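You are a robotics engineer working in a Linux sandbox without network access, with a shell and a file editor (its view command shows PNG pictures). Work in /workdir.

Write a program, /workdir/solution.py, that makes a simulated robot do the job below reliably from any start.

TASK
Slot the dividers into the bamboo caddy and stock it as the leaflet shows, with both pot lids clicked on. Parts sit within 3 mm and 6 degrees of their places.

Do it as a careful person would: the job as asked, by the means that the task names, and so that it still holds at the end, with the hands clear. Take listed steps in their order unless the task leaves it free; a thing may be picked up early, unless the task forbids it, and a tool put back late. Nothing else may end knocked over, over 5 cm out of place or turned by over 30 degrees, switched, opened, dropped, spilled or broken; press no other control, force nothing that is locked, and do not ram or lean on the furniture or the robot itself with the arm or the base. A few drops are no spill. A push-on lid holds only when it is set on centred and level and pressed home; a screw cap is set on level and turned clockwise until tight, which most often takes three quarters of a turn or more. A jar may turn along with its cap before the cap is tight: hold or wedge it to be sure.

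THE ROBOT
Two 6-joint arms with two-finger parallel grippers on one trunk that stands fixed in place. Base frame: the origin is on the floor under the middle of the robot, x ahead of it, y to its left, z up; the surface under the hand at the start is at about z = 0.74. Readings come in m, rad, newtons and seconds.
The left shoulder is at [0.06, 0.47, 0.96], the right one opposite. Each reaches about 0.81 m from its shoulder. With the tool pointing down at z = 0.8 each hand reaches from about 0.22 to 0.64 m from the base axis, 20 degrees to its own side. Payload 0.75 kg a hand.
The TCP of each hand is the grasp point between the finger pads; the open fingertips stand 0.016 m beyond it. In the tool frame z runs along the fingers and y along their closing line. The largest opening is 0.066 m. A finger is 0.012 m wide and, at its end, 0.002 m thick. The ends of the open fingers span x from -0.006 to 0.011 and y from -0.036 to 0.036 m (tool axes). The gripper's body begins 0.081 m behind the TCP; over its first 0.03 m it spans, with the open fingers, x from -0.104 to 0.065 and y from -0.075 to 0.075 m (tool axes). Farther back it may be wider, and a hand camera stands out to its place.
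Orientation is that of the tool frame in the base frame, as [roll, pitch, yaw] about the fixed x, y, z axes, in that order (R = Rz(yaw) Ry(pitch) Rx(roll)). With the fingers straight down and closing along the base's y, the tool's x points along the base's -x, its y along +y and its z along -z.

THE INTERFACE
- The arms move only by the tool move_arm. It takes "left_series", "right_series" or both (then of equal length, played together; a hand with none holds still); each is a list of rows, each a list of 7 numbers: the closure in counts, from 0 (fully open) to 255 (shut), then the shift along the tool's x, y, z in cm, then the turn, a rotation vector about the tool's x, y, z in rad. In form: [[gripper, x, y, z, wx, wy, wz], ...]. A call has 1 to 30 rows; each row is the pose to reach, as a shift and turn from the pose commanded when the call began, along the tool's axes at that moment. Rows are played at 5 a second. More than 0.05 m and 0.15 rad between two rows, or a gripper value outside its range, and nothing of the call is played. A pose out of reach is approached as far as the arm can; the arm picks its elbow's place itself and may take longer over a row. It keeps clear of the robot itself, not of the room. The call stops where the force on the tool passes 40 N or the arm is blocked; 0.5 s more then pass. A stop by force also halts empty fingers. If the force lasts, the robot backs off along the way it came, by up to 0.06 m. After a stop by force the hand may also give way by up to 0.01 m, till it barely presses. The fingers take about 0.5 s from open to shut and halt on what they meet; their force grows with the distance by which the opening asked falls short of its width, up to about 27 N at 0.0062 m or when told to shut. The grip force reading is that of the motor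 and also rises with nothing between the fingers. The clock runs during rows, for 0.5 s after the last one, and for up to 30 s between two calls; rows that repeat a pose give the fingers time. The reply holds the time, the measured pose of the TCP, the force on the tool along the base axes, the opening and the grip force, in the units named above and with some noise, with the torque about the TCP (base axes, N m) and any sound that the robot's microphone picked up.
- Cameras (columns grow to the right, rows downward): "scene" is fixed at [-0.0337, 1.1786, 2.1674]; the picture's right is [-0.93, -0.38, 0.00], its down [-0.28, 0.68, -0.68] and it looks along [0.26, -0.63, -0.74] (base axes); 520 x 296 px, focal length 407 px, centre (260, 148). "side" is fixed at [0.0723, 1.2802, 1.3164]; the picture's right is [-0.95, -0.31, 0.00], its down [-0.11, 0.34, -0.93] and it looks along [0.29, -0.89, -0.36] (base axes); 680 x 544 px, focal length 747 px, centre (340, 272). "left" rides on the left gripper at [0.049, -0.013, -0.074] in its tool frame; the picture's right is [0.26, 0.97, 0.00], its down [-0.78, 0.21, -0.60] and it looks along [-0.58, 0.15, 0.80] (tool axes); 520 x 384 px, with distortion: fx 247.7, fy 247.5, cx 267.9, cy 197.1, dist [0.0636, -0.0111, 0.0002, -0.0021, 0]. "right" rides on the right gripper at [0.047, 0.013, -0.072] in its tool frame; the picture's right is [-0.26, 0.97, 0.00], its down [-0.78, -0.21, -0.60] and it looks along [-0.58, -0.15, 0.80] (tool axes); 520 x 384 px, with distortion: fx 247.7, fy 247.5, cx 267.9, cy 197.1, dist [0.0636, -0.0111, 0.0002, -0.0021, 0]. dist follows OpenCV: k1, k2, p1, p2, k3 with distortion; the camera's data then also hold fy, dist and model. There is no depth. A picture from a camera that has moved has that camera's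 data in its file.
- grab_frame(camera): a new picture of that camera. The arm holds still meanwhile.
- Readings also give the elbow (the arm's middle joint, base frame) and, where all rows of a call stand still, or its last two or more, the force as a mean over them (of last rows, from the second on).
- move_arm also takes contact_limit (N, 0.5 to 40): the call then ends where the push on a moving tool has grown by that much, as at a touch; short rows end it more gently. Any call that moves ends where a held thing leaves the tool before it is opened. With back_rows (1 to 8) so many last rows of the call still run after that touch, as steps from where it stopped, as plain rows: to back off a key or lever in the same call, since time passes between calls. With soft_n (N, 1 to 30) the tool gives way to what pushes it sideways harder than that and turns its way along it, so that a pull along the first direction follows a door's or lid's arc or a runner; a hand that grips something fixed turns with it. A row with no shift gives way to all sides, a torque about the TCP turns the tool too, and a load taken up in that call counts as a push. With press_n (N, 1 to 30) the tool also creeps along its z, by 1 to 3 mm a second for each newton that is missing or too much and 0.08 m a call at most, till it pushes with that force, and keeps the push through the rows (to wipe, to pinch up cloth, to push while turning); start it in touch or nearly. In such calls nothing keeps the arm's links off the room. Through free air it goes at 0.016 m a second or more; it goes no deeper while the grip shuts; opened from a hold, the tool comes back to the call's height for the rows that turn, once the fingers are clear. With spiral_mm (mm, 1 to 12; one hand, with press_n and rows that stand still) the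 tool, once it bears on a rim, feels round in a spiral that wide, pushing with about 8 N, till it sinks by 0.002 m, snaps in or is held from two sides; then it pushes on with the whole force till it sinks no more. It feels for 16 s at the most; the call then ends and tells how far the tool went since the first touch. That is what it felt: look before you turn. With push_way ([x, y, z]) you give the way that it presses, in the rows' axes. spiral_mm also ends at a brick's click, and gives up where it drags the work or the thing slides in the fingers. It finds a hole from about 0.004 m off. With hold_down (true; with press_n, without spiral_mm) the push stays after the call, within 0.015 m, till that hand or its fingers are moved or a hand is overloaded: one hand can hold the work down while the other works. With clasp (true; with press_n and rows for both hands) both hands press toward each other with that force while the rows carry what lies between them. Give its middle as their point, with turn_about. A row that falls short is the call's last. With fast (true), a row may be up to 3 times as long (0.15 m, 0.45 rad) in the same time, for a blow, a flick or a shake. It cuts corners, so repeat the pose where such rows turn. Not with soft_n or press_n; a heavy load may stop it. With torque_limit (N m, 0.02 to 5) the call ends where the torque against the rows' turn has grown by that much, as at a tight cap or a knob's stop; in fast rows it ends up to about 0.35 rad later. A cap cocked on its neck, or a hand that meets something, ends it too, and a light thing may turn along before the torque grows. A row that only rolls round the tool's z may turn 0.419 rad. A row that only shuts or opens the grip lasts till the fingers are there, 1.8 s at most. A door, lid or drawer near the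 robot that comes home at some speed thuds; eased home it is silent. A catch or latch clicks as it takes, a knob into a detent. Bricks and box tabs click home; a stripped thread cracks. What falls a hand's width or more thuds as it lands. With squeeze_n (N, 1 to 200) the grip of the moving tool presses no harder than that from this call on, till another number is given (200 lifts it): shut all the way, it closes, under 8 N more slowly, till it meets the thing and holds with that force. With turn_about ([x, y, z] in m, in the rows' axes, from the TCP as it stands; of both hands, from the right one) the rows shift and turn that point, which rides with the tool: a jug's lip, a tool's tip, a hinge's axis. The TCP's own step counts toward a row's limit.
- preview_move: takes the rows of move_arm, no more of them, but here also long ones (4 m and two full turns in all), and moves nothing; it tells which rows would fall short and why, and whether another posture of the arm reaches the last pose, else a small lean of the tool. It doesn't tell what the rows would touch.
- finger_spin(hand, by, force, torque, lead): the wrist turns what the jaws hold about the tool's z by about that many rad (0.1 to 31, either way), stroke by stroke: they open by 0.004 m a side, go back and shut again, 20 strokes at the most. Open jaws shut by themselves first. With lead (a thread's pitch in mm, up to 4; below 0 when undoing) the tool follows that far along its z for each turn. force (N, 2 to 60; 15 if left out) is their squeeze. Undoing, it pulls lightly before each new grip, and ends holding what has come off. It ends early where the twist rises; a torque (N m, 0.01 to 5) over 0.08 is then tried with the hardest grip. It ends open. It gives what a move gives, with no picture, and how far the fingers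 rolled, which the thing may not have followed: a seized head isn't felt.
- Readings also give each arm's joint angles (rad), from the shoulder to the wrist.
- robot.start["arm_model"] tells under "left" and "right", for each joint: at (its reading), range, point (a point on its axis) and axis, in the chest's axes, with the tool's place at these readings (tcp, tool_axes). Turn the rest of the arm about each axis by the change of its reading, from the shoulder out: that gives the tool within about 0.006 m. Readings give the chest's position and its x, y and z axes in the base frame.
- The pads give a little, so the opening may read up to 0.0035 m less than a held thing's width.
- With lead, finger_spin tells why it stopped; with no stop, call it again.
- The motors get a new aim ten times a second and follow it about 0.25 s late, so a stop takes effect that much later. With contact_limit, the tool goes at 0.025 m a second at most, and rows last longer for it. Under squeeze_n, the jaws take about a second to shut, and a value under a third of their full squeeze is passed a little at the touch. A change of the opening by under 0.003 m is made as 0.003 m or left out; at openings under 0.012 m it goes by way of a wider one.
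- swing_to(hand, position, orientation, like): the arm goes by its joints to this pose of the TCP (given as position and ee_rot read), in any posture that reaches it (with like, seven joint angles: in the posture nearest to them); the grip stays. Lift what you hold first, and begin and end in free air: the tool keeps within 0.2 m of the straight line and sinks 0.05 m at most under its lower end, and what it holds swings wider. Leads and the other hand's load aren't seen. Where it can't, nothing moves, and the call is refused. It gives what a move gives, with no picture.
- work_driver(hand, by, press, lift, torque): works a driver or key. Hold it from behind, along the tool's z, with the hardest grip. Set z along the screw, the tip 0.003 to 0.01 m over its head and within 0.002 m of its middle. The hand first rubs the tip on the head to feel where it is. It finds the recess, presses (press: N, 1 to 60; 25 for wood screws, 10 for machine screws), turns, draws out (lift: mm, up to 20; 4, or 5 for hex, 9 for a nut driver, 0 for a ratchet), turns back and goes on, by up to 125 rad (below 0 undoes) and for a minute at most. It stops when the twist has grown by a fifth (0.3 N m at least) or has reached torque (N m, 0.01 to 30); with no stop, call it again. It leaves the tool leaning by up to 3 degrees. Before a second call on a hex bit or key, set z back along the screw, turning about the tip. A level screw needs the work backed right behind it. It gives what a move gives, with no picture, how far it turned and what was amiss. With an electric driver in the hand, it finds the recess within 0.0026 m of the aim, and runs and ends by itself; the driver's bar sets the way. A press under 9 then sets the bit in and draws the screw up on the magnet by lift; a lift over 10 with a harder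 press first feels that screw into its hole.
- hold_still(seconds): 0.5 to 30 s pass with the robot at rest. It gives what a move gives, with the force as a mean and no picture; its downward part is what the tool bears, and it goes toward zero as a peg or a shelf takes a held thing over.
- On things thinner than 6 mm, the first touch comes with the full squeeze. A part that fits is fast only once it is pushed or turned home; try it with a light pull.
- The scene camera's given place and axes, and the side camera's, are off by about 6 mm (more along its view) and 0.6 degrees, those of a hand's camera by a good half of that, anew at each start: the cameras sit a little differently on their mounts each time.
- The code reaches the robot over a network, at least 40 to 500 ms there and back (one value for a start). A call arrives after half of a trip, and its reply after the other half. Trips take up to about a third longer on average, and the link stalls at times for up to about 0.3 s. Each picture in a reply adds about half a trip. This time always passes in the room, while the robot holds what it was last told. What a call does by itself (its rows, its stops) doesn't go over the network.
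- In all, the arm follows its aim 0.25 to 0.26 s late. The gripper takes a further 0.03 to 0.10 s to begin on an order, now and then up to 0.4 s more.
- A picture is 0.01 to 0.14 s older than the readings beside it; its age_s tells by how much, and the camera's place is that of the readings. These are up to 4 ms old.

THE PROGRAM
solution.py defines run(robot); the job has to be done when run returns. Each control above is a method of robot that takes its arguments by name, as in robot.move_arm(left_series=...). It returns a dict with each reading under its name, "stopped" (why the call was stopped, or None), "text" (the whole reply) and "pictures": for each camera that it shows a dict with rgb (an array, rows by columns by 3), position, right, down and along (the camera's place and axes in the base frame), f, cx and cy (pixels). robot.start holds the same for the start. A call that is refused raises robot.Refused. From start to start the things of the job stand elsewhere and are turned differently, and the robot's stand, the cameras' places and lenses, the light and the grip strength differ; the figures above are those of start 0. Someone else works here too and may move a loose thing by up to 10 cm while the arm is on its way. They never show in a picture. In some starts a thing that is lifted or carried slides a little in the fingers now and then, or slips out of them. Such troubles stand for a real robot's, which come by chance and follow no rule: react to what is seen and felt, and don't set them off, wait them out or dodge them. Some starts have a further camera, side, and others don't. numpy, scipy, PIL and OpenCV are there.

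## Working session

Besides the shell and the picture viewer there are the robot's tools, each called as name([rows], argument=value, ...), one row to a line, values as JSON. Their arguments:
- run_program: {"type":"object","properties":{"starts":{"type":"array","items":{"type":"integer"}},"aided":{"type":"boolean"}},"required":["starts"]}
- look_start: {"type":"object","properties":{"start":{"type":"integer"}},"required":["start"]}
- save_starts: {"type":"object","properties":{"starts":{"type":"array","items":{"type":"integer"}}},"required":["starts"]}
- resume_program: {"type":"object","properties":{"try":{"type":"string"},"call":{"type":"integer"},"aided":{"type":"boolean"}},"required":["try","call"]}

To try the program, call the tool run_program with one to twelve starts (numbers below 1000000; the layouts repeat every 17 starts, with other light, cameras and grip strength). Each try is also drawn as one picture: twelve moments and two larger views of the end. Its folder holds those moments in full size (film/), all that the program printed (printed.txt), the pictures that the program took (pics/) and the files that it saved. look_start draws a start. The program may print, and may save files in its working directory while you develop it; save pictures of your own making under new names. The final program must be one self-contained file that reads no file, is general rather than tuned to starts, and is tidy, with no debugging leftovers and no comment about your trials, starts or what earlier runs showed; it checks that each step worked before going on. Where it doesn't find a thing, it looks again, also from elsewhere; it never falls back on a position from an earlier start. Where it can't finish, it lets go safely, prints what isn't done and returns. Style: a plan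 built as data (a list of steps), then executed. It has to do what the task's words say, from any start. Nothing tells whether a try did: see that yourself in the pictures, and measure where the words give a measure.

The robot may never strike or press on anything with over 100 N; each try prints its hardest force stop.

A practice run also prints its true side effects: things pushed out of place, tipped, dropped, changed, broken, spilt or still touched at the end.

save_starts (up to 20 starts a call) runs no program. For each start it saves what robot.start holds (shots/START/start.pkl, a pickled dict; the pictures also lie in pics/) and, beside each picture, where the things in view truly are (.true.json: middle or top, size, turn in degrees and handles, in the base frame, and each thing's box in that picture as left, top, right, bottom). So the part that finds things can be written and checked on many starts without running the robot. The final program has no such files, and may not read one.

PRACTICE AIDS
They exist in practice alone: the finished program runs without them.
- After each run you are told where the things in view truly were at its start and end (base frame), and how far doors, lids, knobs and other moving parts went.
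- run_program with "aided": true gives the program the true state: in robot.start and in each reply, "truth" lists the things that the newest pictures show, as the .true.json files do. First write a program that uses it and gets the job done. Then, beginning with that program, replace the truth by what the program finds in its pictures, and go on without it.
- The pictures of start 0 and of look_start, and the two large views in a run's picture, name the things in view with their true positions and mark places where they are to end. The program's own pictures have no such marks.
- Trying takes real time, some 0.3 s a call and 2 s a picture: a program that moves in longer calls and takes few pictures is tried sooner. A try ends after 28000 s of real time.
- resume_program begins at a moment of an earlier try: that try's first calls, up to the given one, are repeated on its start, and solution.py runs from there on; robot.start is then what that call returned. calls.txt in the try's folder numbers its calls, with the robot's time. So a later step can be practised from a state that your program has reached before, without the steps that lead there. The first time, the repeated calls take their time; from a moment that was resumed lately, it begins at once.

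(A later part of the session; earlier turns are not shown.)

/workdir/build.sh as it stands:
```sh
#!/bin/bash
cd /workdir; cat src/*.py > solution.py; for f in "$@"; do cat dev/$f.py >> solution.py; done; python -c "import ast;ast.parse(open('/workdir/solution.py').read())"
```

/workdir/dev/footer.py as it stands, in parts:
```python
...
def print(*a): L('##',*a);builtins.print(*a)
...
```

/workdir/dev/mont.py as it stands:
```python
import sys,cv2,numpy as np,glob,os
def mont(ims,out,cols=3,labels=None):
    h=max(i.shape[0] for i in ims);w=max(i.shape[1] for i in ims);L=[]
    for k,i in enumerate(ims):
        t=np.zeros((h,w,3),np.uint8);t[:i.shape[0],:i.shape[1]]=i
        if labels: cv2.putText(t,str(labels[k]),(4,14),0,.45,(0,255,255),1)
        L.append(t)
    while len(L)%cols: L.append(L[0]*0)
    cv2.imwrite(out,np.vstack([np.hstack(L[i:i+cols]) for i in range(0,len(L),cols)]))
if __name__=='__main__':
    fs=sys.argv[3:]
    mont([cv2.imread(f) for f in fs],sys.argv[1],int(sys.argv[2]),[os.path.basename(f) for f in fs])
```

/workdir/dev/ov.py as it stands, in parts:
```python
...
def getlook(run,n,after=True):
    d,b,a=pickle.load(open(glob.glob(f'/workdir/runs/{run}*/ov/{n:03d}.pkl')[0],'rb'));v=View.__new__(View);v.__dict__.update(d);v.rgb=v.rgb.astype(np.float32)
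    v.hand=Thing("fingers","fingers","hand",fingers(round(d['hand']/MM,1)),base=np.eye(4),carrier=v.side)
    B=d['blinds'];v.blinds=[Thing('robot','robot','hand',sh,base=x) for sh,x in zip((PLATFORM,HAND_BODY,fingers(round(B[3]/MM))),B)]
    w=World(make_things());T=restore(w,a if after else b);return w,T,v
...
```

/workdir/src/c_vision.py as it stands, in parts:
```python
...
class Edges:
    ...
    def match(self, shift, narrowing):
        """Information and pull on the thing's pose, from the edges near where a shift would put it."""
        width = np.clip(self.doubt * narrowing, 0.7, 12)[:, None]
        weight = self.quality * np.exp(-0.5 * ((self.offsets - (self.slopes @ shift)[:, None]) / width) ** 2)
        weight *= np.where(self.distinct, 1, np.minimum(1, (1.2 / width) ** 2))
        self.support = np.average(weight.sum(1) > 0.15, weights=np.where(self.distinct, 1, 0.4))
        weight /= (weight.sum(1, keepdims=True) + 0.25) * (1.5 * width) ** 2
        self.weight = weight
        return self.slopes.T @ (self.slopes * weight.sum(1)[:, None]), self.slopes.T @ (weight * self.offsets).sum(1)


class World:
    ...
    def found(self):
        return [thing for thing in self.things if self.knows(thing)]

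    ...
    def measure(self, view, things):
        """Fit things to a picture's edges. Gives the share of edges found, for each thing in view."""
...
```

```bash
cd /workdir && cat src/h_job.py dev/footer.py dev/ov.py
```

```text
TRIES = 8
TCP = np.eye(4)
HOVER = 4 * MM
# Standard deviations in the tool's axes: of a fresh hold, of its creeping, and of a slip.
IN_HAND = np.array([1.2 * MM, 0.2 * MM, 1.2 * MM, 0.3 * DEG, 2 * DEG, 0.15 * DEG])
CREEPING = np.array([1 * MM, 0.05 * MM, 1 * MM, 0.1 * DEG, 3 * DEG, 0.05 * DEG])
SLIPPING = np.array([5 * MM, 0.1 * MM, 5 * MM, 0.2 * DEG, 10 * DEG, 0.1 * DEG])
NUDGED = spread(1, 0, 0, 0.5)
SHOVED = spread(6, 0, 0, 4)
LET_GO = spread(1, 1.5, 1.5, 1.5)
SEARCH = np.array([(0, 0), (0, 0), (0.7, 1), (-0.7, -1), (1, -1.5), (-1, 1.5)]) * MM


class Robot:
    """Both arms: how they get about, look and search."""

    def __init__(self, robot):
        self.world = World(make_things())
        self.named = {thing.name: thing for thing in self.world.things}
        self.arms = {side: Arm(robot, side, self.world) for side in SIDES}
        self.caddy, self.out = self.named["caddy"], set(SIDES)
        for thing in self.world.things:
            if thing.kind == "divider":
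                self.world.loosen(thing, IN_REST)

    def held(self, arm):
        return next((thing for thing in self.world.things if thing.carrier == arm.side), None)

    def travel(self, arm, joints):
        points, thing = hand_points(arm.opening), self.held(arm)
        if thing:
            points = np.concatenate([points, place(self.world.local(thing), thing.shape.skin(8 * MM))])
        self.out.add(arm.side)
        arm.follow(route(self.world, arm.side, joints, points), 0.02 if thing else 0.04)
        if not arm.anchored:
            arm.anchor()

    def park(self, side):
        if side in self.out:
            self.travel(self.arms[side], backward(side, frame((0.27, 0.5 * SIDES[side], 1.05)) @ tool_turn(0, 0)))
            self.out.remove(side)

    def rise(self, arm, height):
        arm.reach(along(Z, height) @ self.world.tool(arm.side), TCP, learn=False)

    def look(self, arm, *watched):
        """Take a picture and measure what it shows, the watched things even if they have jumped.

        Gives the share of edges found, for each thing in view.
        """
        world, view = self.world, arm.picture()
        edge_on = [thing for thing in world.things if thing.kind == "divider" and thing.carrier == arm.side]
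        support = world.measure(view, [thing for thing in world.found() if thing.kind != "leaflet" and thing not in edge_on])
        for thing in watched:
            if support.get(thing, 1) < 0.62:
                jump = (SLIPPING, inverse(world.local(thing))) if thing.carrier in SIDES else (SHOVED,)
                support[thing] = world.refit(view, thing, support[thing], *jump)
        return support

    def face(self, side, spots, distance, swing, pitch, lowest=0.0):
        """Aim a camera at some spots, swung aside from the way the arm reaches to them. Gives the arm, if it can."""
        arm, spots = self.arms[side], np.atleast_2d(spots)
        away = spots.mean(0) - shoulder_of(side)
        joints = viewpoint(self.world, arm, spots, distance, np.arctan2(away[Y], away[X]) + swing, pitch, lowest)
        if joints is None or self.held(arm):
            return None
        self.travel(arm, joints)
        if arm.counts:
            arm.set_fingers(FULL_OPENING)
        return arm

    def pictures(self, side, shots, lowest):
        """Pictures for a list of (spots, distance, swing, pitch)."""
        self.park(OTHER[side])
        return [arm.picture() for shot in shots if (arm := self.face(side, *shot, lowest))]

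    def sweep(self, side, swing):
        """Pictures of one half of the table, from well above everything."""
        spots = [np.array([x, y * SIDES[side], 0.76]) for y in (0.42, 0.12) for x in (0.32, 0.58)]
        return self.pictures(side, [(spot, 0.38, turn, 25 * DEG) for turn, order in ((swing, 1), (-swing, -1))
                                    for spot in spots[::order]], 0.92)

    def survey(self):
        """Calibrate both arms and find everything."""
        world, views = self.world, []
        for arm in self.arms.values():
            arm.aim = backward(arm.side, along(Z, 0.03) @ forward(arm.side, arm.joints))
            arm.anchor()
        for swing in (50, 125, 85):
            for side in SIDES:
                views += self.sweep(side, swing * DEG)
                world.find_fingers([view for view in views if view.side == side])
            if not world.knows(self.caddy):
                views += self.find_caddy(views)
            missing = [thing for thing in world.things if thing.base is None and world.knows(self.caddy)]
            for thing in sorted(missing, key=lambda thing: thing.kind in ("rest", "lid")):
                identify(world, thing, views)
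            if len(world.found()) == len(world.things):
                return
        if not world.knows(self.caddy):
            raise Trouble("the caddy isn't found")

    def find_caddy(self, views):
        """Find the leaflet and the caddy, and calibrate on the caddy from nearby. Gives the new pictures."""
        world, close = self.world, []
        for thing in (self.named["leaflet"], self.caddy):
            thing.base = None
            for pose in itertools.islice(candidates(world, thing, views), 1):
                world.put(thing, pose, ON_TABLE)
        if world.knows(self.caddy):
            middle = world.pose(self.caddy)[:3, 3] + (0, 0, 0.02)
            for side in list(SIDES)[::-1]:
                close += self.pictures(side, [(middle, 0.22, swing * DEG, 30 * DEG) for swing in (-120, -45, 45, 120)], 0.87)
            if not calibrate(world, self.caddy, views + close):
                self.caddy.base = None
            elif plate_ahead(world, self.caddy, views + close) < 0:
                world.turn(self.caddy, np.pi)
        return close

    def search(self, thing):
        """Look for a thing: round where it was last, then all over the table."""
        world, views = self.world, []
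        sides = [side for side in SIDES if not self.held(self.arms[side])]
        if thing.last is not None:
            spot = np.append(thing.last[:2, 3], TABLE_Z + 0.03)
            side = min(sides, key=lambda side: length(spot - shoulder_of(side)))
            for swings in ((-70, 0, 70), (140, 35, -140)):
                views += self.pictures(side, [(spot, 0.33, swing * DEG, 25 * DEG) for swing in swings], 0.9)
                if identify(world, thing, views, spot, 0.18):
                    return
        for swing in (50, 125):
            for side in sides:
                views += self.sweep(side, swing * DEG)
            if identify(world, thing, views):
                return
        raise Trouble(f"the {thing.name} isn't found")

    def expect(self, thing, support):
        """Make sure that a picture showed a thing; else it counts as lost, or the rest that it stands in does."""
        if support.get(thing, 0) < SEEN:
            self.world.lose(thing.carrier if getattr(thing.carrier, "kind", None) == "rest" else thing)
            raise Trouble(f"the {thing.name} isn't where it was")

    def pick(self, arm, thing, grasp):
        world, grip = self.world, GRIPS[thing.kind]

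        def over(height):
            return along(Z, height) @ world.pose(thing) @ grasp

        self.park(OTHER[arm.side])
        self.travel(arm, world.joints_for(arm.side, over(0.07)))
        arm.set_fingers(grip.width * MM + PICK_PLAY + 6 * MM)
        watched = thing.carrier if getattr(thing.carrier, "kind", None) == "rest" else thing
        world.loosen(watched, NUDGED)
        self.expect(thing, self.look(arm, watched))
        arm.reach(over(0.026), TCP)
        world.loosen(watched, NUDGED)
        self.expect(thing, self.look(arm, watched))
        arm.set_fingers(grip.width * MM + PICK_PLAY)
        arm.reach(over(0.016), TCP)
        arm.trim(over(0.012), TCP, spread(1.5, 4, 1.5, 1.5), HOVER)
        for height in (0.006, 0):
            arm.reach(over(height), TCP)
        arm.set_fingers(0, grip.squeeze)
        if not -min(4.5, grip.width / 2) * MM < arm.opening - grip.width * MM < 2.5 * MM:
            arm.set_fingers(grip.width * MM + PICK_PLAY)
            world.loosen(watched, SHOVED)
            raise Trouble(f"the fingers missed the {thing.name}")
        hold = inverse(world.pose(thing)) @ world.tool(arm.side)
        world.put(thing, world.tool(arm.side) @ inverse(squared_up(thing, hold)), IN_HAND, arm.side, hold)
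        self.rise(arm, 0.02)

    def recover(self):
        """After trouble: see what the hands still hold, and lift them clear."""
        for arm in self.arms.values():
            thing = self.held(arm)
            if thing and arm.opening < GRIPS[thing.kind].width * MM / 2:
                self.world.lose(thing)
            if self.world.tool(arm.side)[Z, 3] < 0.88:
                self.rise(arm, 0.05)
            if not arm.anchored:
                arm.anchor()


class Placing:
    """Putting down a held thing at a seat on a base, or on the table, while the other hand's camera watches."""

    def __init__(self, robot, thing, base, seat):
        self.robot, self.world, self.thing, self.base, self.seat = robot, robot.world, thing, base, seat
        self.arm = self.watcher = robot.arms[thing.carrier]
        self.snug = thing.kind in ("divider", "lid")
        self.entry = 0 if base is None else base.shape.height - seat[Z, 3]
        half = thing.shape.high[X]
        self.limits = {"divider": np.array([1.5 * MM, 0.6 * MM, 3.5 * MM, 1.2 * DEG, 2 * MM / half, 0.6 * MM / half]),
                       "lid": spread(0.5, 3.5, 1.2, 10)}.get(thing.kind, spread(1.2, 3.5, 1.5, 1.5))

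    def goal(self, height=0.0):
        return along(Z, height) @ self.world.place_on(self.base, self.seat)

    def hold(self):
        return self.world.local(self.thing)

    def lower(self, height, learn=False):
        return self.arm.reach(self.goal(height), self.hold(), self.limits, 3 * MM, learn)

    def foot_heights(self):
        """How high the corners of the thing's foot are above its seat."""
        corners = self.thing.shape.corners
        return place(inverse(self.goal()) @ self.world.pose(self.thing), corners[corners[:, Z] < 0.1 * MM])[:, Z]

    def watch(self, *arms):
        """Measure the thing and its base anew, as either may have given way."""
        below = [thing for thing in dict.fromkeys((self.robot.caddy, self.base)) if self.base]
        self.world.loosen(self.thing, CREEPING, inverse(self.hold()))
        for thing in below:
            self.world.loosen(thing, NUDGED)
        supports = [self.robot.look(arm, *below[-1:], self.thing) for arm in dict.fromkeys(arms)]
        return {thing: max(support.get(thing, 0) for support in supports) for thing in below + [self.thing]}

    def approach(self):
        shape = self.thing.shape
        corners = shape.middle + 0.45 * (shape.high - shape.low) * np.column_stack(combinations(*[(-1, 1)] * 3))
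        self.robot.park(OTHER[self.arm.side])
        self.robot.travel(self.arm, self.world.joints_for(self.arm.side, self.goal(self.entry + 0.022) @ inverse(self.hold())))
        spots = place(self.goal(self.entry + HOVER), corners)
        self.watcher = self.robot.face(OTHER[self.arm.side], spots, 0.19, 0, 45 * DEG) or self.arm
        support = self.watch(self.arm, self.watcher)
        if self.base:
            self.robot.expect(self.base if self.base.kind == "rest" else self.robot.caddy, support)
        if not np.isfinite(release_cost(self.world, self.thing, self.goal()[None])[0]):
            raise Trouble(f"the {self.thing.name} has slid too far in the fingers")

    def enter(self):
        """Get the thing's foot past the rim, trying a little to the side where it catches."""
        for aside in SEARCH:
            self.lower(self.entry + HOVER + 3 * MM, learn=True)
            for _ in range(3):
                crossing = self.goal(self.entry - MM) @ frame((*aside, 0))
                self.arm.trim(crossing, self.hold(), self.limits, HOVER + MM)
                before = inverse(self.goal()) @ self.world.pose(self.thing)
                if self.snug:
                    self.watch(self.watcher)
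                change = step_of(inverse(before) @ inverse(self.goal()) @ self.world.pose(self.thing))
                if length(change / self.limits) < 0.9:
                    break
            self.arm.dip(self.foot_heights().max() - self.entry + 4 * MM, self.hold())
            if self.thing.kind != "lid":
                self.lower(self.entry - 9 * MM)
            self.watch(self.watcher)
            if self.foot_heights().max() < self.entry - (1.5 if self.thing.kind == "lid" else 4) * MM:
                return
            self.lower(self.entry + 0.012)
            self.watch(self.arm, self.watcher)
        raise Trouble(f"the {self.thing.name} doesn't go in")

    def set_down(self):
        """Lower the thing till it stands, and again if it then stands high or off its middle."""
        for height in (18 * MM, 9 * MM) if self.snug else (10 * MM,):
            if self.base is None or height < self.entry - 0.012:
                self.lower(height)
                if self.snug:
                    self.watch(self.watcher)
        for _ in range(4):
            self.lower(-1.5 * MM)
            self.watch(self.watcher)
            miss = step_of(inverse(self.goal()) @ self.world.pose(self.thing))
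            if self.base is None or miss[Z] < 2.5 * MM and (self.snug or length(miss[:2]) < 1.4 * MM):
                return
            self.lower(miss[Z] + 6 * MM)
        if miss[Z] > 2.5 * MM:
            raise Trouble(f"the {self.thing.name} sticks on its way down")

    def let_go(self):
        pose = self.world.pose(self.thing)
        self.arm.set_fingers(GRIPS[self.thing.kind].width * MM + RELEASE_PLAY)
        self.world.put(self.thing, pose, LET_GO, self.base)
        self.robot.rise(self.arm, 0.025)
        self.arm.set_fingers(FULL_OPENING)
        if self.base:
            self.world.loosen(self.base, NUDGED)
        supports = [self.robot.look(arm, self.thing) for arm in dict.fromkeys((self.arm, self.watcher))]
        self.robot.expect(self.thing, {self.thing: max(support.get(self.thing, 0) for support in supports)})

    def run(self):
        self.approach()
        if self.base:
            self.enter()
        if self.base and self.thing.kind == "lid":
            if not self.arm.press(self.hold(), 30):
                print("no click")
            self.watch(self.watcher)
        else:
            self.set_down()
        self.let_go()


class Job:
    """Carries out steps of the plan, each till the pictures show it done."""

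    def __init__(self, robot):
        self.robot, self.world, self.parts = robot, robot.world, {}

    def part_for(self, step):
        """The thing that a step is about; of several alike, the nearest."""
        if step not in self.parts:
            target = self.world.place_on(self.robot.named[step.base], step.seat)
            spare = [thing for thing in self.world.things
                     if thing.name.startswith(step.part) and thing not in self.parts.values()]
            self.parts[step] = min(spare, key=lambda thing: length((self.world.pose(thing) - target)[:3, 3])
                                   if self.world.knows(thing) else np.inf)
        return self.parts[step]

    def done(self, step):
        thing = self.parts.get(step)
        if thing is None or thing.carrier is not self.robot.named[step.base]:
            return False
        pose = inverse(step.seat) @ self.world.local(thing)
        turned = 0 if thing.kind in ROUND else abs(wrap(yaw_of(pose), YAW_PERIOD[thing.kind] * DEG))
        return length(pose[:3, 3]) < 2.7 * MM and max(lean_of(pose), turned) < 5 * DEG

    def locate(self, thing):
        """Search for a thing that is lost, or for what it stands in."""
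        if not self.world.knows(thing):
            self.robot.search(thing) if thing.base is None else self.locate(thing.carrier)

    def advance(self, step, troubles):
        """Bring a step's part to its place, or a stage nearer to it."""
        world, base = self.world, self.robot.named[step.base]
        self.locate(base)
        thing = self.part_for(step)
        self.locate(thing)
        target = world.place_on(base, step.seat)
        if thing.carrier in SIDES:
            costs = release_cost(world, thing, target @ about(Z, turns_of(thing)))
            again = troubles % 2 and np.isfinite(costs.min())
            carrier, seat = (base, step.seat @ about(Z, turns_of(thing)[costs.argmin()])) if again else plan_release(world, thing)
        else:
            way = plan_transfer(world, thing, target, 0)
            carrier, seat = way.stopover or (base, step.seat)
            seat = seat @ about(Z, way.turn)
            self.robot.pick(self.robot.arms[way.side], thing, way.grasp)
        Placing(self.robot, thing, carrier, seat).run()

    def carry_out(self, step):
        troubles = 0
        for _ in range(TRIES):
            try:
                self.advance(step, troubles)
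                if self.done(step):
                    return
            except Trouble as trouble:
                print(f"Trying again, as {trouble}.")
                troubles += 1
                self.robot.recover()
        raise Trouble(f"the {step.part} could not be put in its place")


def run(robot):
    robot = Robot(robot)
    job = Job(robot)
    try:
        robot.survey()
        for step in PLAN:
            job.carry_out(step)
    except Trouble as trouble:
        print(f"Stopping, as {trouble}.")
    for side in SIDES:
        robot.park(side)


# ======== dev footer
import pickle,time,traceback,sys,os,builtins
np.set_printoptions(precision=1,suppress=True,linewidth=200,formatter={'float':lambda x:'%.1f'%x})
_log=open('log.txt','w');_S={'n':0,'calls':0,'truth':None,'t':0,'goal':None};_M=[]
def L(*a): builtins.print(*a,file=_log,flush=True)
def print(*a): L('##',*a);builtins.print(*a)
class _R:
    def __init__(s,r): s.r=r;s.start=r.start;s.Refused=r.Refused
    def __getattr__(s,n):
        def f(**k):
            r=getattr(s.r,n)(**k);_S['calls']+=1;_S['t']=r.get('time',_S['t'])
            if n!='grab_frame': _S['last']=r
            else: _S['truth']=r.get('truth')
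            x=[l for l in r['text'].split('\n') if not any(l.startswith(p) for p in('time','left_','right_','chest','left ','right ','stops so far'))]
            if x and n!='grab_frame': L('   text:',*x)
            return r
        return f
def _f(T): s=step_of(T);return np.r_[s[:3]/MM,s[3:]/DEG]
def _wrap(c,n,after=None,before=None):
    o=getattr(c,n)
    def f(s,*a,**k):
        b=before(s,*a,**k) if before else None
        r=o(s,*a,**k)
        if after: after(s,r,b,*a,**k)
        return r
    setattr(c,n,f)
def _snap(w): return w.state.copy(),w.cov.copy(),[(t.base,t.carrier.name if isinstance(t.carrier,Thing) else t.carrier) for t in w.things],dict(w.joints),dict(w.pictured)
_AL={'caddy':'bamboo caddy','shampoo':'mini shampoo','conditioner':'mini conditioner','shower gel':'mini shower gel','lotion':'mini lotion','pad pot':'cotton pad pot','lid':'pot lid','long rest':'slotted rest','short rest':'slotted rest'}
def _true(w,t):
    K=_S['truth'];K=K['things'] if isinstance(K,dict) else K or []
    n=t.name.rstrip(' 123');c=[k for k in K if k['name']==_AL.get(n,n)];m=place(w.pose(t),t.shape.middle[None])[0]
    if c: k=min(c,key=lambda k:length(k['centre']-m));return k,(m-k['centre'])/MM
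def _short(n): return n.replace('divider','d').replace(' ','')
def _saveview(v,b,w):
    _S['n']+=1;os.makedirs('ov',exist_ok=True);d=dict(v.__dict__);d['rgb']=v.rgb.astype(np.float16);d['hand']=_open(v);d['blinds']=[b.base for b in v.blinds]+[w.openings[OTHER[v.side]]]
    pickle.dump((d,b,_snap(w)),open('ov/%03d.pkl'%_S['n'],'wb'))
def _open(v): return 2*np.abs(v.hand.shape.solids[0].corners[0,1])
def _look(j,r,b,arm,*a,**k):
    v=_S['view'];w=j.world;f=_S.get('focus');_saveview(v,b,w);o=[]
    if f and w.knows(f):
        if _S['goal']:
            base,seat=_S['goal'];o+=['| rel',_f(inverse(w.place_on(base,seat))@w.pose(f))]
        if f.carrier in SIDES: o+=['hand',_f(inverse(w.local(f))@f.base)[[0,1,2,4]]*-1]
        x=_true(w,f)
        if x: o+=['| err',x[1],'tilt',x[0]['tilt'],'z',np.array(x[0]['foot_top_z'])/MM-740]
    L('  look',_S['n'],arm.side[0],' '.join('%s=%d'%(_short(t.name),100*x) for t,x in r.items() if t is f or x<.45),*o)
_wrap(Arm,'picture',lambda a,r,b:_S.update(view=r))
_wrap(Robot,'look',_look,lambda j,*a,**k:_snap(j.world))
def _F(a): return np.array(_S['last'][a.side+'_contact_force']).round().astype(int)
_wrap(Arm,'reach',lambda a,r,b,pose,*x,**k:L('    reach z=%.1f'%((pose[2,3]-TABLE_Z)/MM),np.r_[r[:3]/MM,r[3:]/DEG],'F',_F(a)))
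_wrap(Arm,'trim',lambda a,r,b,*x,**k:L('    trim',_S['calls']-b),lambda *a,**k:_S['calls'])
_wrap(Arm,'dip',lambda a,r,b,d,*x,**k:L('    dip %.1f went %.1f'%(d/MM,(b-forward(a.side,a.joints)[2,3])/MM),_F(a)),lambda a,*x,**k:forward(a.side,a.joints)[2,3])
_wrap(Arm,'press',lambda a,r,b,*x,**k:L('    press',r,*['\n        %s %s'%((forward(a.side,m[1])[:3,3]-b[0])/MM,m[3]) for m in _M[b[1]:]]),lambda a,*x,**k:(forward(a.side,a.joints)[:3,3],len(_M)))
_wrap(Arm,'follow',lambda a,r,b,path,pace,learn=True:_M.append((a.side,b,path[-1],a.joints.copy(),a.aim.copy(),a.way.copy(),learn,len(path),pace)),lambda a,*x,**k:a.joints.copy())
_wrap(Arm,'play',lambda a,r,b,*x,**k:_M.append((a.side,a.joints.copy(),a.aim.copy(),_S['last'][a.side+'_contact_force'],_S['last'][a.side+'_moment'])))
_wrap(Arm,'set_fingers',lambda a,r,b,o,*x:o or L('    fingers -> %.1f'%(a.opening/MM),_S['last'][a.side+'_finger_force']))
def _pick0(j,arm,t,g): _S['focus']=t;_S['goal']=None;L('PICK',t.name,arm.side,'tilt %d'%(lean_of(g@about(X,np.pi))/DEG+.5),'^' if g[2,0]>.01 else 'v',g[:3,3]/MM,'call',_S['calls'],'t',_S['t'])
_wrap(Robot,'pick',None,_pick0)
def _place0(p): t,b,s=p.thing,p.base,p.seat;_S['goal']=b,s;L('PLACE',t.name,b and b.name,s[:3,3]/MM,'call',_S['calls'])
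_wrap(Placing,'run',None,_place0)
_wrap(Robot,'search',lambda j,r,b,t:L('  found',j.world.pose(t)[:3,3]/MM,'call',_S['calls']),lambda j,t:L('SEARCH',t.name,'call',_S['calls']))
_wrap(Robot,'survey',lambda j,r,b:L('SURVEY missing',[t.name for t in j.world.things if not j.world.knows(t)],'call',_S['calls']))
_wrap(World,'refit',lambda w,r,b,v,t,s,*a:r>s and L('    refit',_short(t.name),'%d->%d'%(100*s,100*r)))
_run=run
def run(robot):
    t0=time.time()
    try: _run(_R(robot))
    except Exception: L(traceback.format_exc()[-900:]);builtins.print(traceback.format_exc()[-200:])
    pickle.dump(_M,open('moves.pkl','wb'))
    builtins.print('calls',_S['calls'],'clock',_S['t'],'cpu',round(time.process_time()),'wall',round(time.time()-t0))
from lib import *
def restore(w,snap):
    w.state,w.cov=snap[0].copy(),snap[1].copy();T={t.name:t for t in w.things}
    for t,(b,c) in zip(w.things,snap[2]): t.base=b;t.carrier=T.get(c,c)
    w.joints,w.pictured=dict(snap[3]),dict(snap[4]);return T
def getlook(run,n,after=True):
    d,b,a=pickle.load(open(glob.glob(f'/workdir/runs/{run}*/ov/{n:03d}.pkl')[0],'rb'));v=View.__new__(View);v.__dict__.update(d);v.rgb=v.rgb.astype(np.float32)
    v.hand=Thing("fingers","fingers","hand",fingers(round(d['hand']/MM,1)),base=np.eye(4),carrier=v.side)
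    B=d['blinds'];v.blinds=[Thing('robot','robot','hand',sh,base=x) for sh,x in zip((PLATFORM,HAND_BODY,fingers(round(B[3]/MM))),B)]
    w=World(make_things());T=restore(w,a if after else b);return w,T,v
if __name__=='__main__':
    run=sys.argv[1];k=float(os.environ.get('K',1));ims=[];N=list(map(int,sys.argv[2:]));box=eval(os.environ.get('BOX','0,520,0,384'))
    for n in N:
        w,T,v=getlook(run,n);im=draw(w,v,None,k,130) if not os.environ.get('RAW') else cv2.resize(np.clip(v.rgb[...,::-1]*130,0,255).astype(np.uint8),None,fx=k,fy=k,interpolation=cv2.INTER_CUBIC)
        x0,x1,y0,y1=(int(b*k) for b in box);ims.append(im[y0:y1,x0:x1])
    mont(ims,'/workdir/pics/a.png',min(len(N),max(1,int(1900/ims[0].shape[1]))),N)
```

```bash
cd /workdir && sed -i 's/weights=np.where(self.distinct, 1, 0.4))/weights=np.where(self.distinct[:, 0], 1, 0.4))/' src/c_vision.py && ./build.sh footer && cat dev/lib.py && ls runs && cd dev && python - <<'E'
from ov import *
w,T,v=getlook('016',30,False)
print({t.name:round(s,2) for t,s in w.measure(v,w.found()).items()})
E
```

```text
import sys,pickle,time,glob,os
sys.path.insert(0,'/workdir/dev')
for _f in sorted(glob.glob('/workdir/src/*.py')): exec(compile(open(_f).read(),_f,'exec'))
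from mont import mont
np.set_printoptions(precision=2,suppress=True,linewidth=170)
ALIAS={'caddy':'bamboo caddy','shampoo':'mini shampoo','conditioner':'mini conditioner','shower gel':'mini shower gel','lotion':'mini lotion','pad pot':'cotton pad pot','lid':'pot lid','long rest':'slotted rest','short rest':'slotted rest'}
def tname(t): n=t.name.rstrip(' 123');return ALIAS.get(n,n)
def tpose(k): return frame([*k['centre'][:2],k['foot_top_z'][0]],(0,0,k['yaw']*DEG))
def nearest(K,t,pose):
    c=[k for k in K if k['name']==tname(t)]
    return min(c,key=lambda k:length(np.array(k['centre'][:2])-pose[:2,3])) if c else None
def load(s,run='008'):
    L,K=pickle.load(open(f'/workdir/runs/{run}_start{s}/log.pkl','rb'));M={l[1]:l[2] for l in L if l[0]=='mount'};V=[]
    for l in L:
        if l[0]=='pic': v=View(l[1],l[3],M[l[1]],.066);v.tag=l[2];V.append(v)
    return V,K
def draw(w,v,things=None,k=1,gain=120):
    im=cv2.resize(np.clip(v.rgb[...,::-1]*gain,0,255).astype(np.uint8),None,fx=k,fy=k,interpolation=cv2.INTER_CUBIC)
    hand=v.hand;back=inverse(w.camera(v))
    poses=w.scene(v)
    for t in things or w.found()+[hand]:
        e=Edges(v,t,poses,back[:3,Z],np.zeros((6,6)))
        if e.count:
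            e.match(np.zeros(6),0)
            for p,g in zip(e.pixel,e.weight.sum(1)): cv2.circle(im,tuple(((p+.5)*k-.5).round().astype(int).tolist()),0 if k<3 else 1,(0,255,0) if g>.34 else (0,0,255),-1)
    return im
002_start0
003_start0
004_start2
005_start0
006_start0
006_start1
007_start0
008_start0
008_start10
008_start15
008_start3
008_start4
008_start5
008_start7
009_start9
010_start9
011_start9
012_start9
013_start9
014_start9
015_start9
016_start9
017_start2
017_start9
{'caddy': np.float64(0.85), 'long rest': np.float64(0.8), 'long divider': np.float64(0.27), 'short rest': np.float64(0.67), 'short divider 2': np.float64(0.76)}
```

run_program(starts=[9,2], aided=true)

```text
start 9: the program ran to its end; ended at 3128 s after 1318 calls; force stops 1, the hardest at 40 N; side effects: none; picture: runs/018_start9/film.png
truly, at the start (base frame, m): bamboo caddy middle [0.415, 0.154, 0.762], turned -95.0 degrees; long divider middle [0.229, 0.132, 0.764], turned -87.0 degrees; short divider middle [0.268, 0.362, 0.764], turned -92.0 degrees; short divider middle [0.308, 0.361, 0.764], turned -92.0 degrees; short divider middle [0.348, 0.359, 0.764], turned -92.0 degrees; mini shampoo middle [0.388, -0.123, 0.785], turned -76.0 degrees; mini conditioner middle [0.28, -0.208, 0.785], turned -95.0 degrees; mini shower gel middle [0.325, -0.298, 0.785], turned 55.0 degrees; mini lotion middle [0.545, 0.204, 0.785], turned -46.0 degrees; swab pot middle [0.493, 0.485, 0.769], turned 117.0 degrees; cotton pad pot middle [0.279, 0.564, 0.769], turned 71.0 degrees; shower cap box middle [0.28, -0.015, 0.77], turned 128.0 degrees; bath cube box middle [0.489, -0.183, 0.77], turned -149.0 degrees; pot lid middle [0.322, 0.491, 0.754], turned -44.0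 degrees; pot lid middle [0.518, 0.34, 0.754], turned -175.0 degrees; slotted rest middle [0.229, 0.132, 0.748], turned -87.0 degrees
truly, at the end (base frame, m): bamboo caddy middle [0.409, 0.2, 0.762], turned -108.0 degrees; long divider middle [0.409, 0.2, 0.766], turned 72.0 degrees; short divider middle [0.393, 0.151, 0.766], turned 162.0 degrees; short divider middle [0.409, 0.199, 0.766], turned -18.0 degrees; short divider middle [0.424, 0.248, 0.766], turned 162.0 degrees; mini shampoo middle [0.456, 0.262, 0.793], turned -18.0 degrees; mini conditioner middle [0.44, 0.212, 0.793], turned -37.0 degrees; mini shower gel middle [0.426, 0.166, 0.793], turned 39.0 degrees; mini lotion middle [0.412, 0.114, 0.793], turned -117.0 degrees; swab pot middle [0.408, 0.281, 0.777], turned 4.0 degrees; cotton pad pot middle [0.364, 0.135, 0.777], turned 8.0 degrees; shower cap box middle [0.392, 0.229, 0.778], turned -17.0 degrees; bath cube box middle [0.376, 0.181, 0.778], turned -108.0 degrees; pot lid middle [0.364, 0.135, 0.813], turned -134.0 degrees; pot lid middle [0.408, 0.281, 0.813], turned -158.0 degrees; slotted rest middle [0.308, 0.361, 0.748], turned -92.0 degrees
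no click
Trying again, as the left arm was stopped: stopped in row 3 (left hand): the force on the tool passed its limit at 40 N (the readings are from after the stop); the commanded pose is now the measured one.
no click
Trying again, as the lid 2 isn't where it was.
Trying again, as the lid 2 isn't found.
Trying again, as the lid 2 isn't found.
Trying again, as the lid 2 isn't found.
Trying again, as the lid 2 isn't found.
Trying again, as the lid 2 isn't found.
Stopping, as the lid could not be put in its place.
calls 1318 clock 3127.4 cpu 164 wall 2607

start 2: the program ran to its end; ended at 1456 s after 721 calls; force stops 0; side effects: none; picture: runs/018_start2/film.png
truly, at the start (base frame, m): bamboo caddy middle [0.327, -0.036, 0.762], turned 90.0 degrees; long divider middle [0.213, -0.028, 0.764], turned -86.0 degrees; short divider middle [0.239, 0.172, 0.764], turned -106.0 degrees; short divider middle [0.278, 0.161, 0.764], turned -106.0 degrees; short divider middle [0.316, 0.15, 0.764], turned -106.0 degrees; mini shampoo middle [0.206, -0.173, 0.785], turned -157.0 degrees; mini conditioner middle [0.479, -0.235, 0.785], turned -17.0 degrees; mini shower gel middle [0.328, -0.426, 0.785], turned -161.0 degrees; mini lotion middle [0.28, -0.237, 0.785], turned -170.0 degrees; swab pot middle [0.506, 0.373, 0.769], turned 62.0 degrees; cotton pad pot middle [0.333, 0.411, 0.769], turned 93.0 degrees; shower cap box middle [0.506, -0.104, 0.77], turned 121.0 degrees; bath cube box middle [0.353, -0.205, 0.77], turned 30.0 degrees; pot lid middle [0.414, 0.21, 0.754], turned -16.0 degrees; pot lid middle [0.509, 0.092, 0.754], turned -112.0 degrees; slotted rest middle [0.278, 0.161, 0.748], turned -106.0 degrees
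truly, at the end (base frame, m): bamboo caddy middle [0.327, -0.036, 0.762], turned 90.0 degrees; long divider middle [0.213, -0.028, 0.764], turned -86.0 degrees; short divider middle [0.239, 0.172, 0.764], turned -106.0 degrees; short divider middle [0.278, 0.161, 0.764], turned -106.0 degrees; short divider middle [0.316, 0.15, 0.764], turned -106.0 degrees; mini shampoo middle [0.206, -0.173, 0.785], turned -157.0 degrees; mini conditioner middle [0.479, -0.235, 0.785], turned -17.0 degrees; mini shower gel middle [0.328, -0.426, 0.785], turned -161.0 degrees; mini lotion middle [0.28, -0.237, 0.785], turned -170.0 degrees; swab pot middle [0.506, 0.373, 0.769], turned 62.0 degrees; cotton pad pot middle [0.333, 0.411, 0.769], turned 93.0 degrees; shower cap box middle [0.506, -0.104, 0.77], turned 121.0 degrees; bath cube box middle [0.353, -0.205, 0.77], turned 30.0 degrees; pot lid middle [0.414, 0.21, 0.754], turned -16.0 degrees; pot lid middle [0.509, 0.092, 0.754], turned -112.0 degrees
Trying again, as the long rest isn't found.
Trying again, as the long rest isn't found.
Trying again, as the long rest isn't found.
Trying again, as the long rest isn't found.
Trying again, as the long rest isn't found.
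Trying again, as the long rest isn't found.
Trying again, as the long rest isn't found.
Trying again, as the long rest isn't found.
Stopping, as the long divider could not be put in its place.
calls 721 clock 1455.9 cpu 134 wall 931
```

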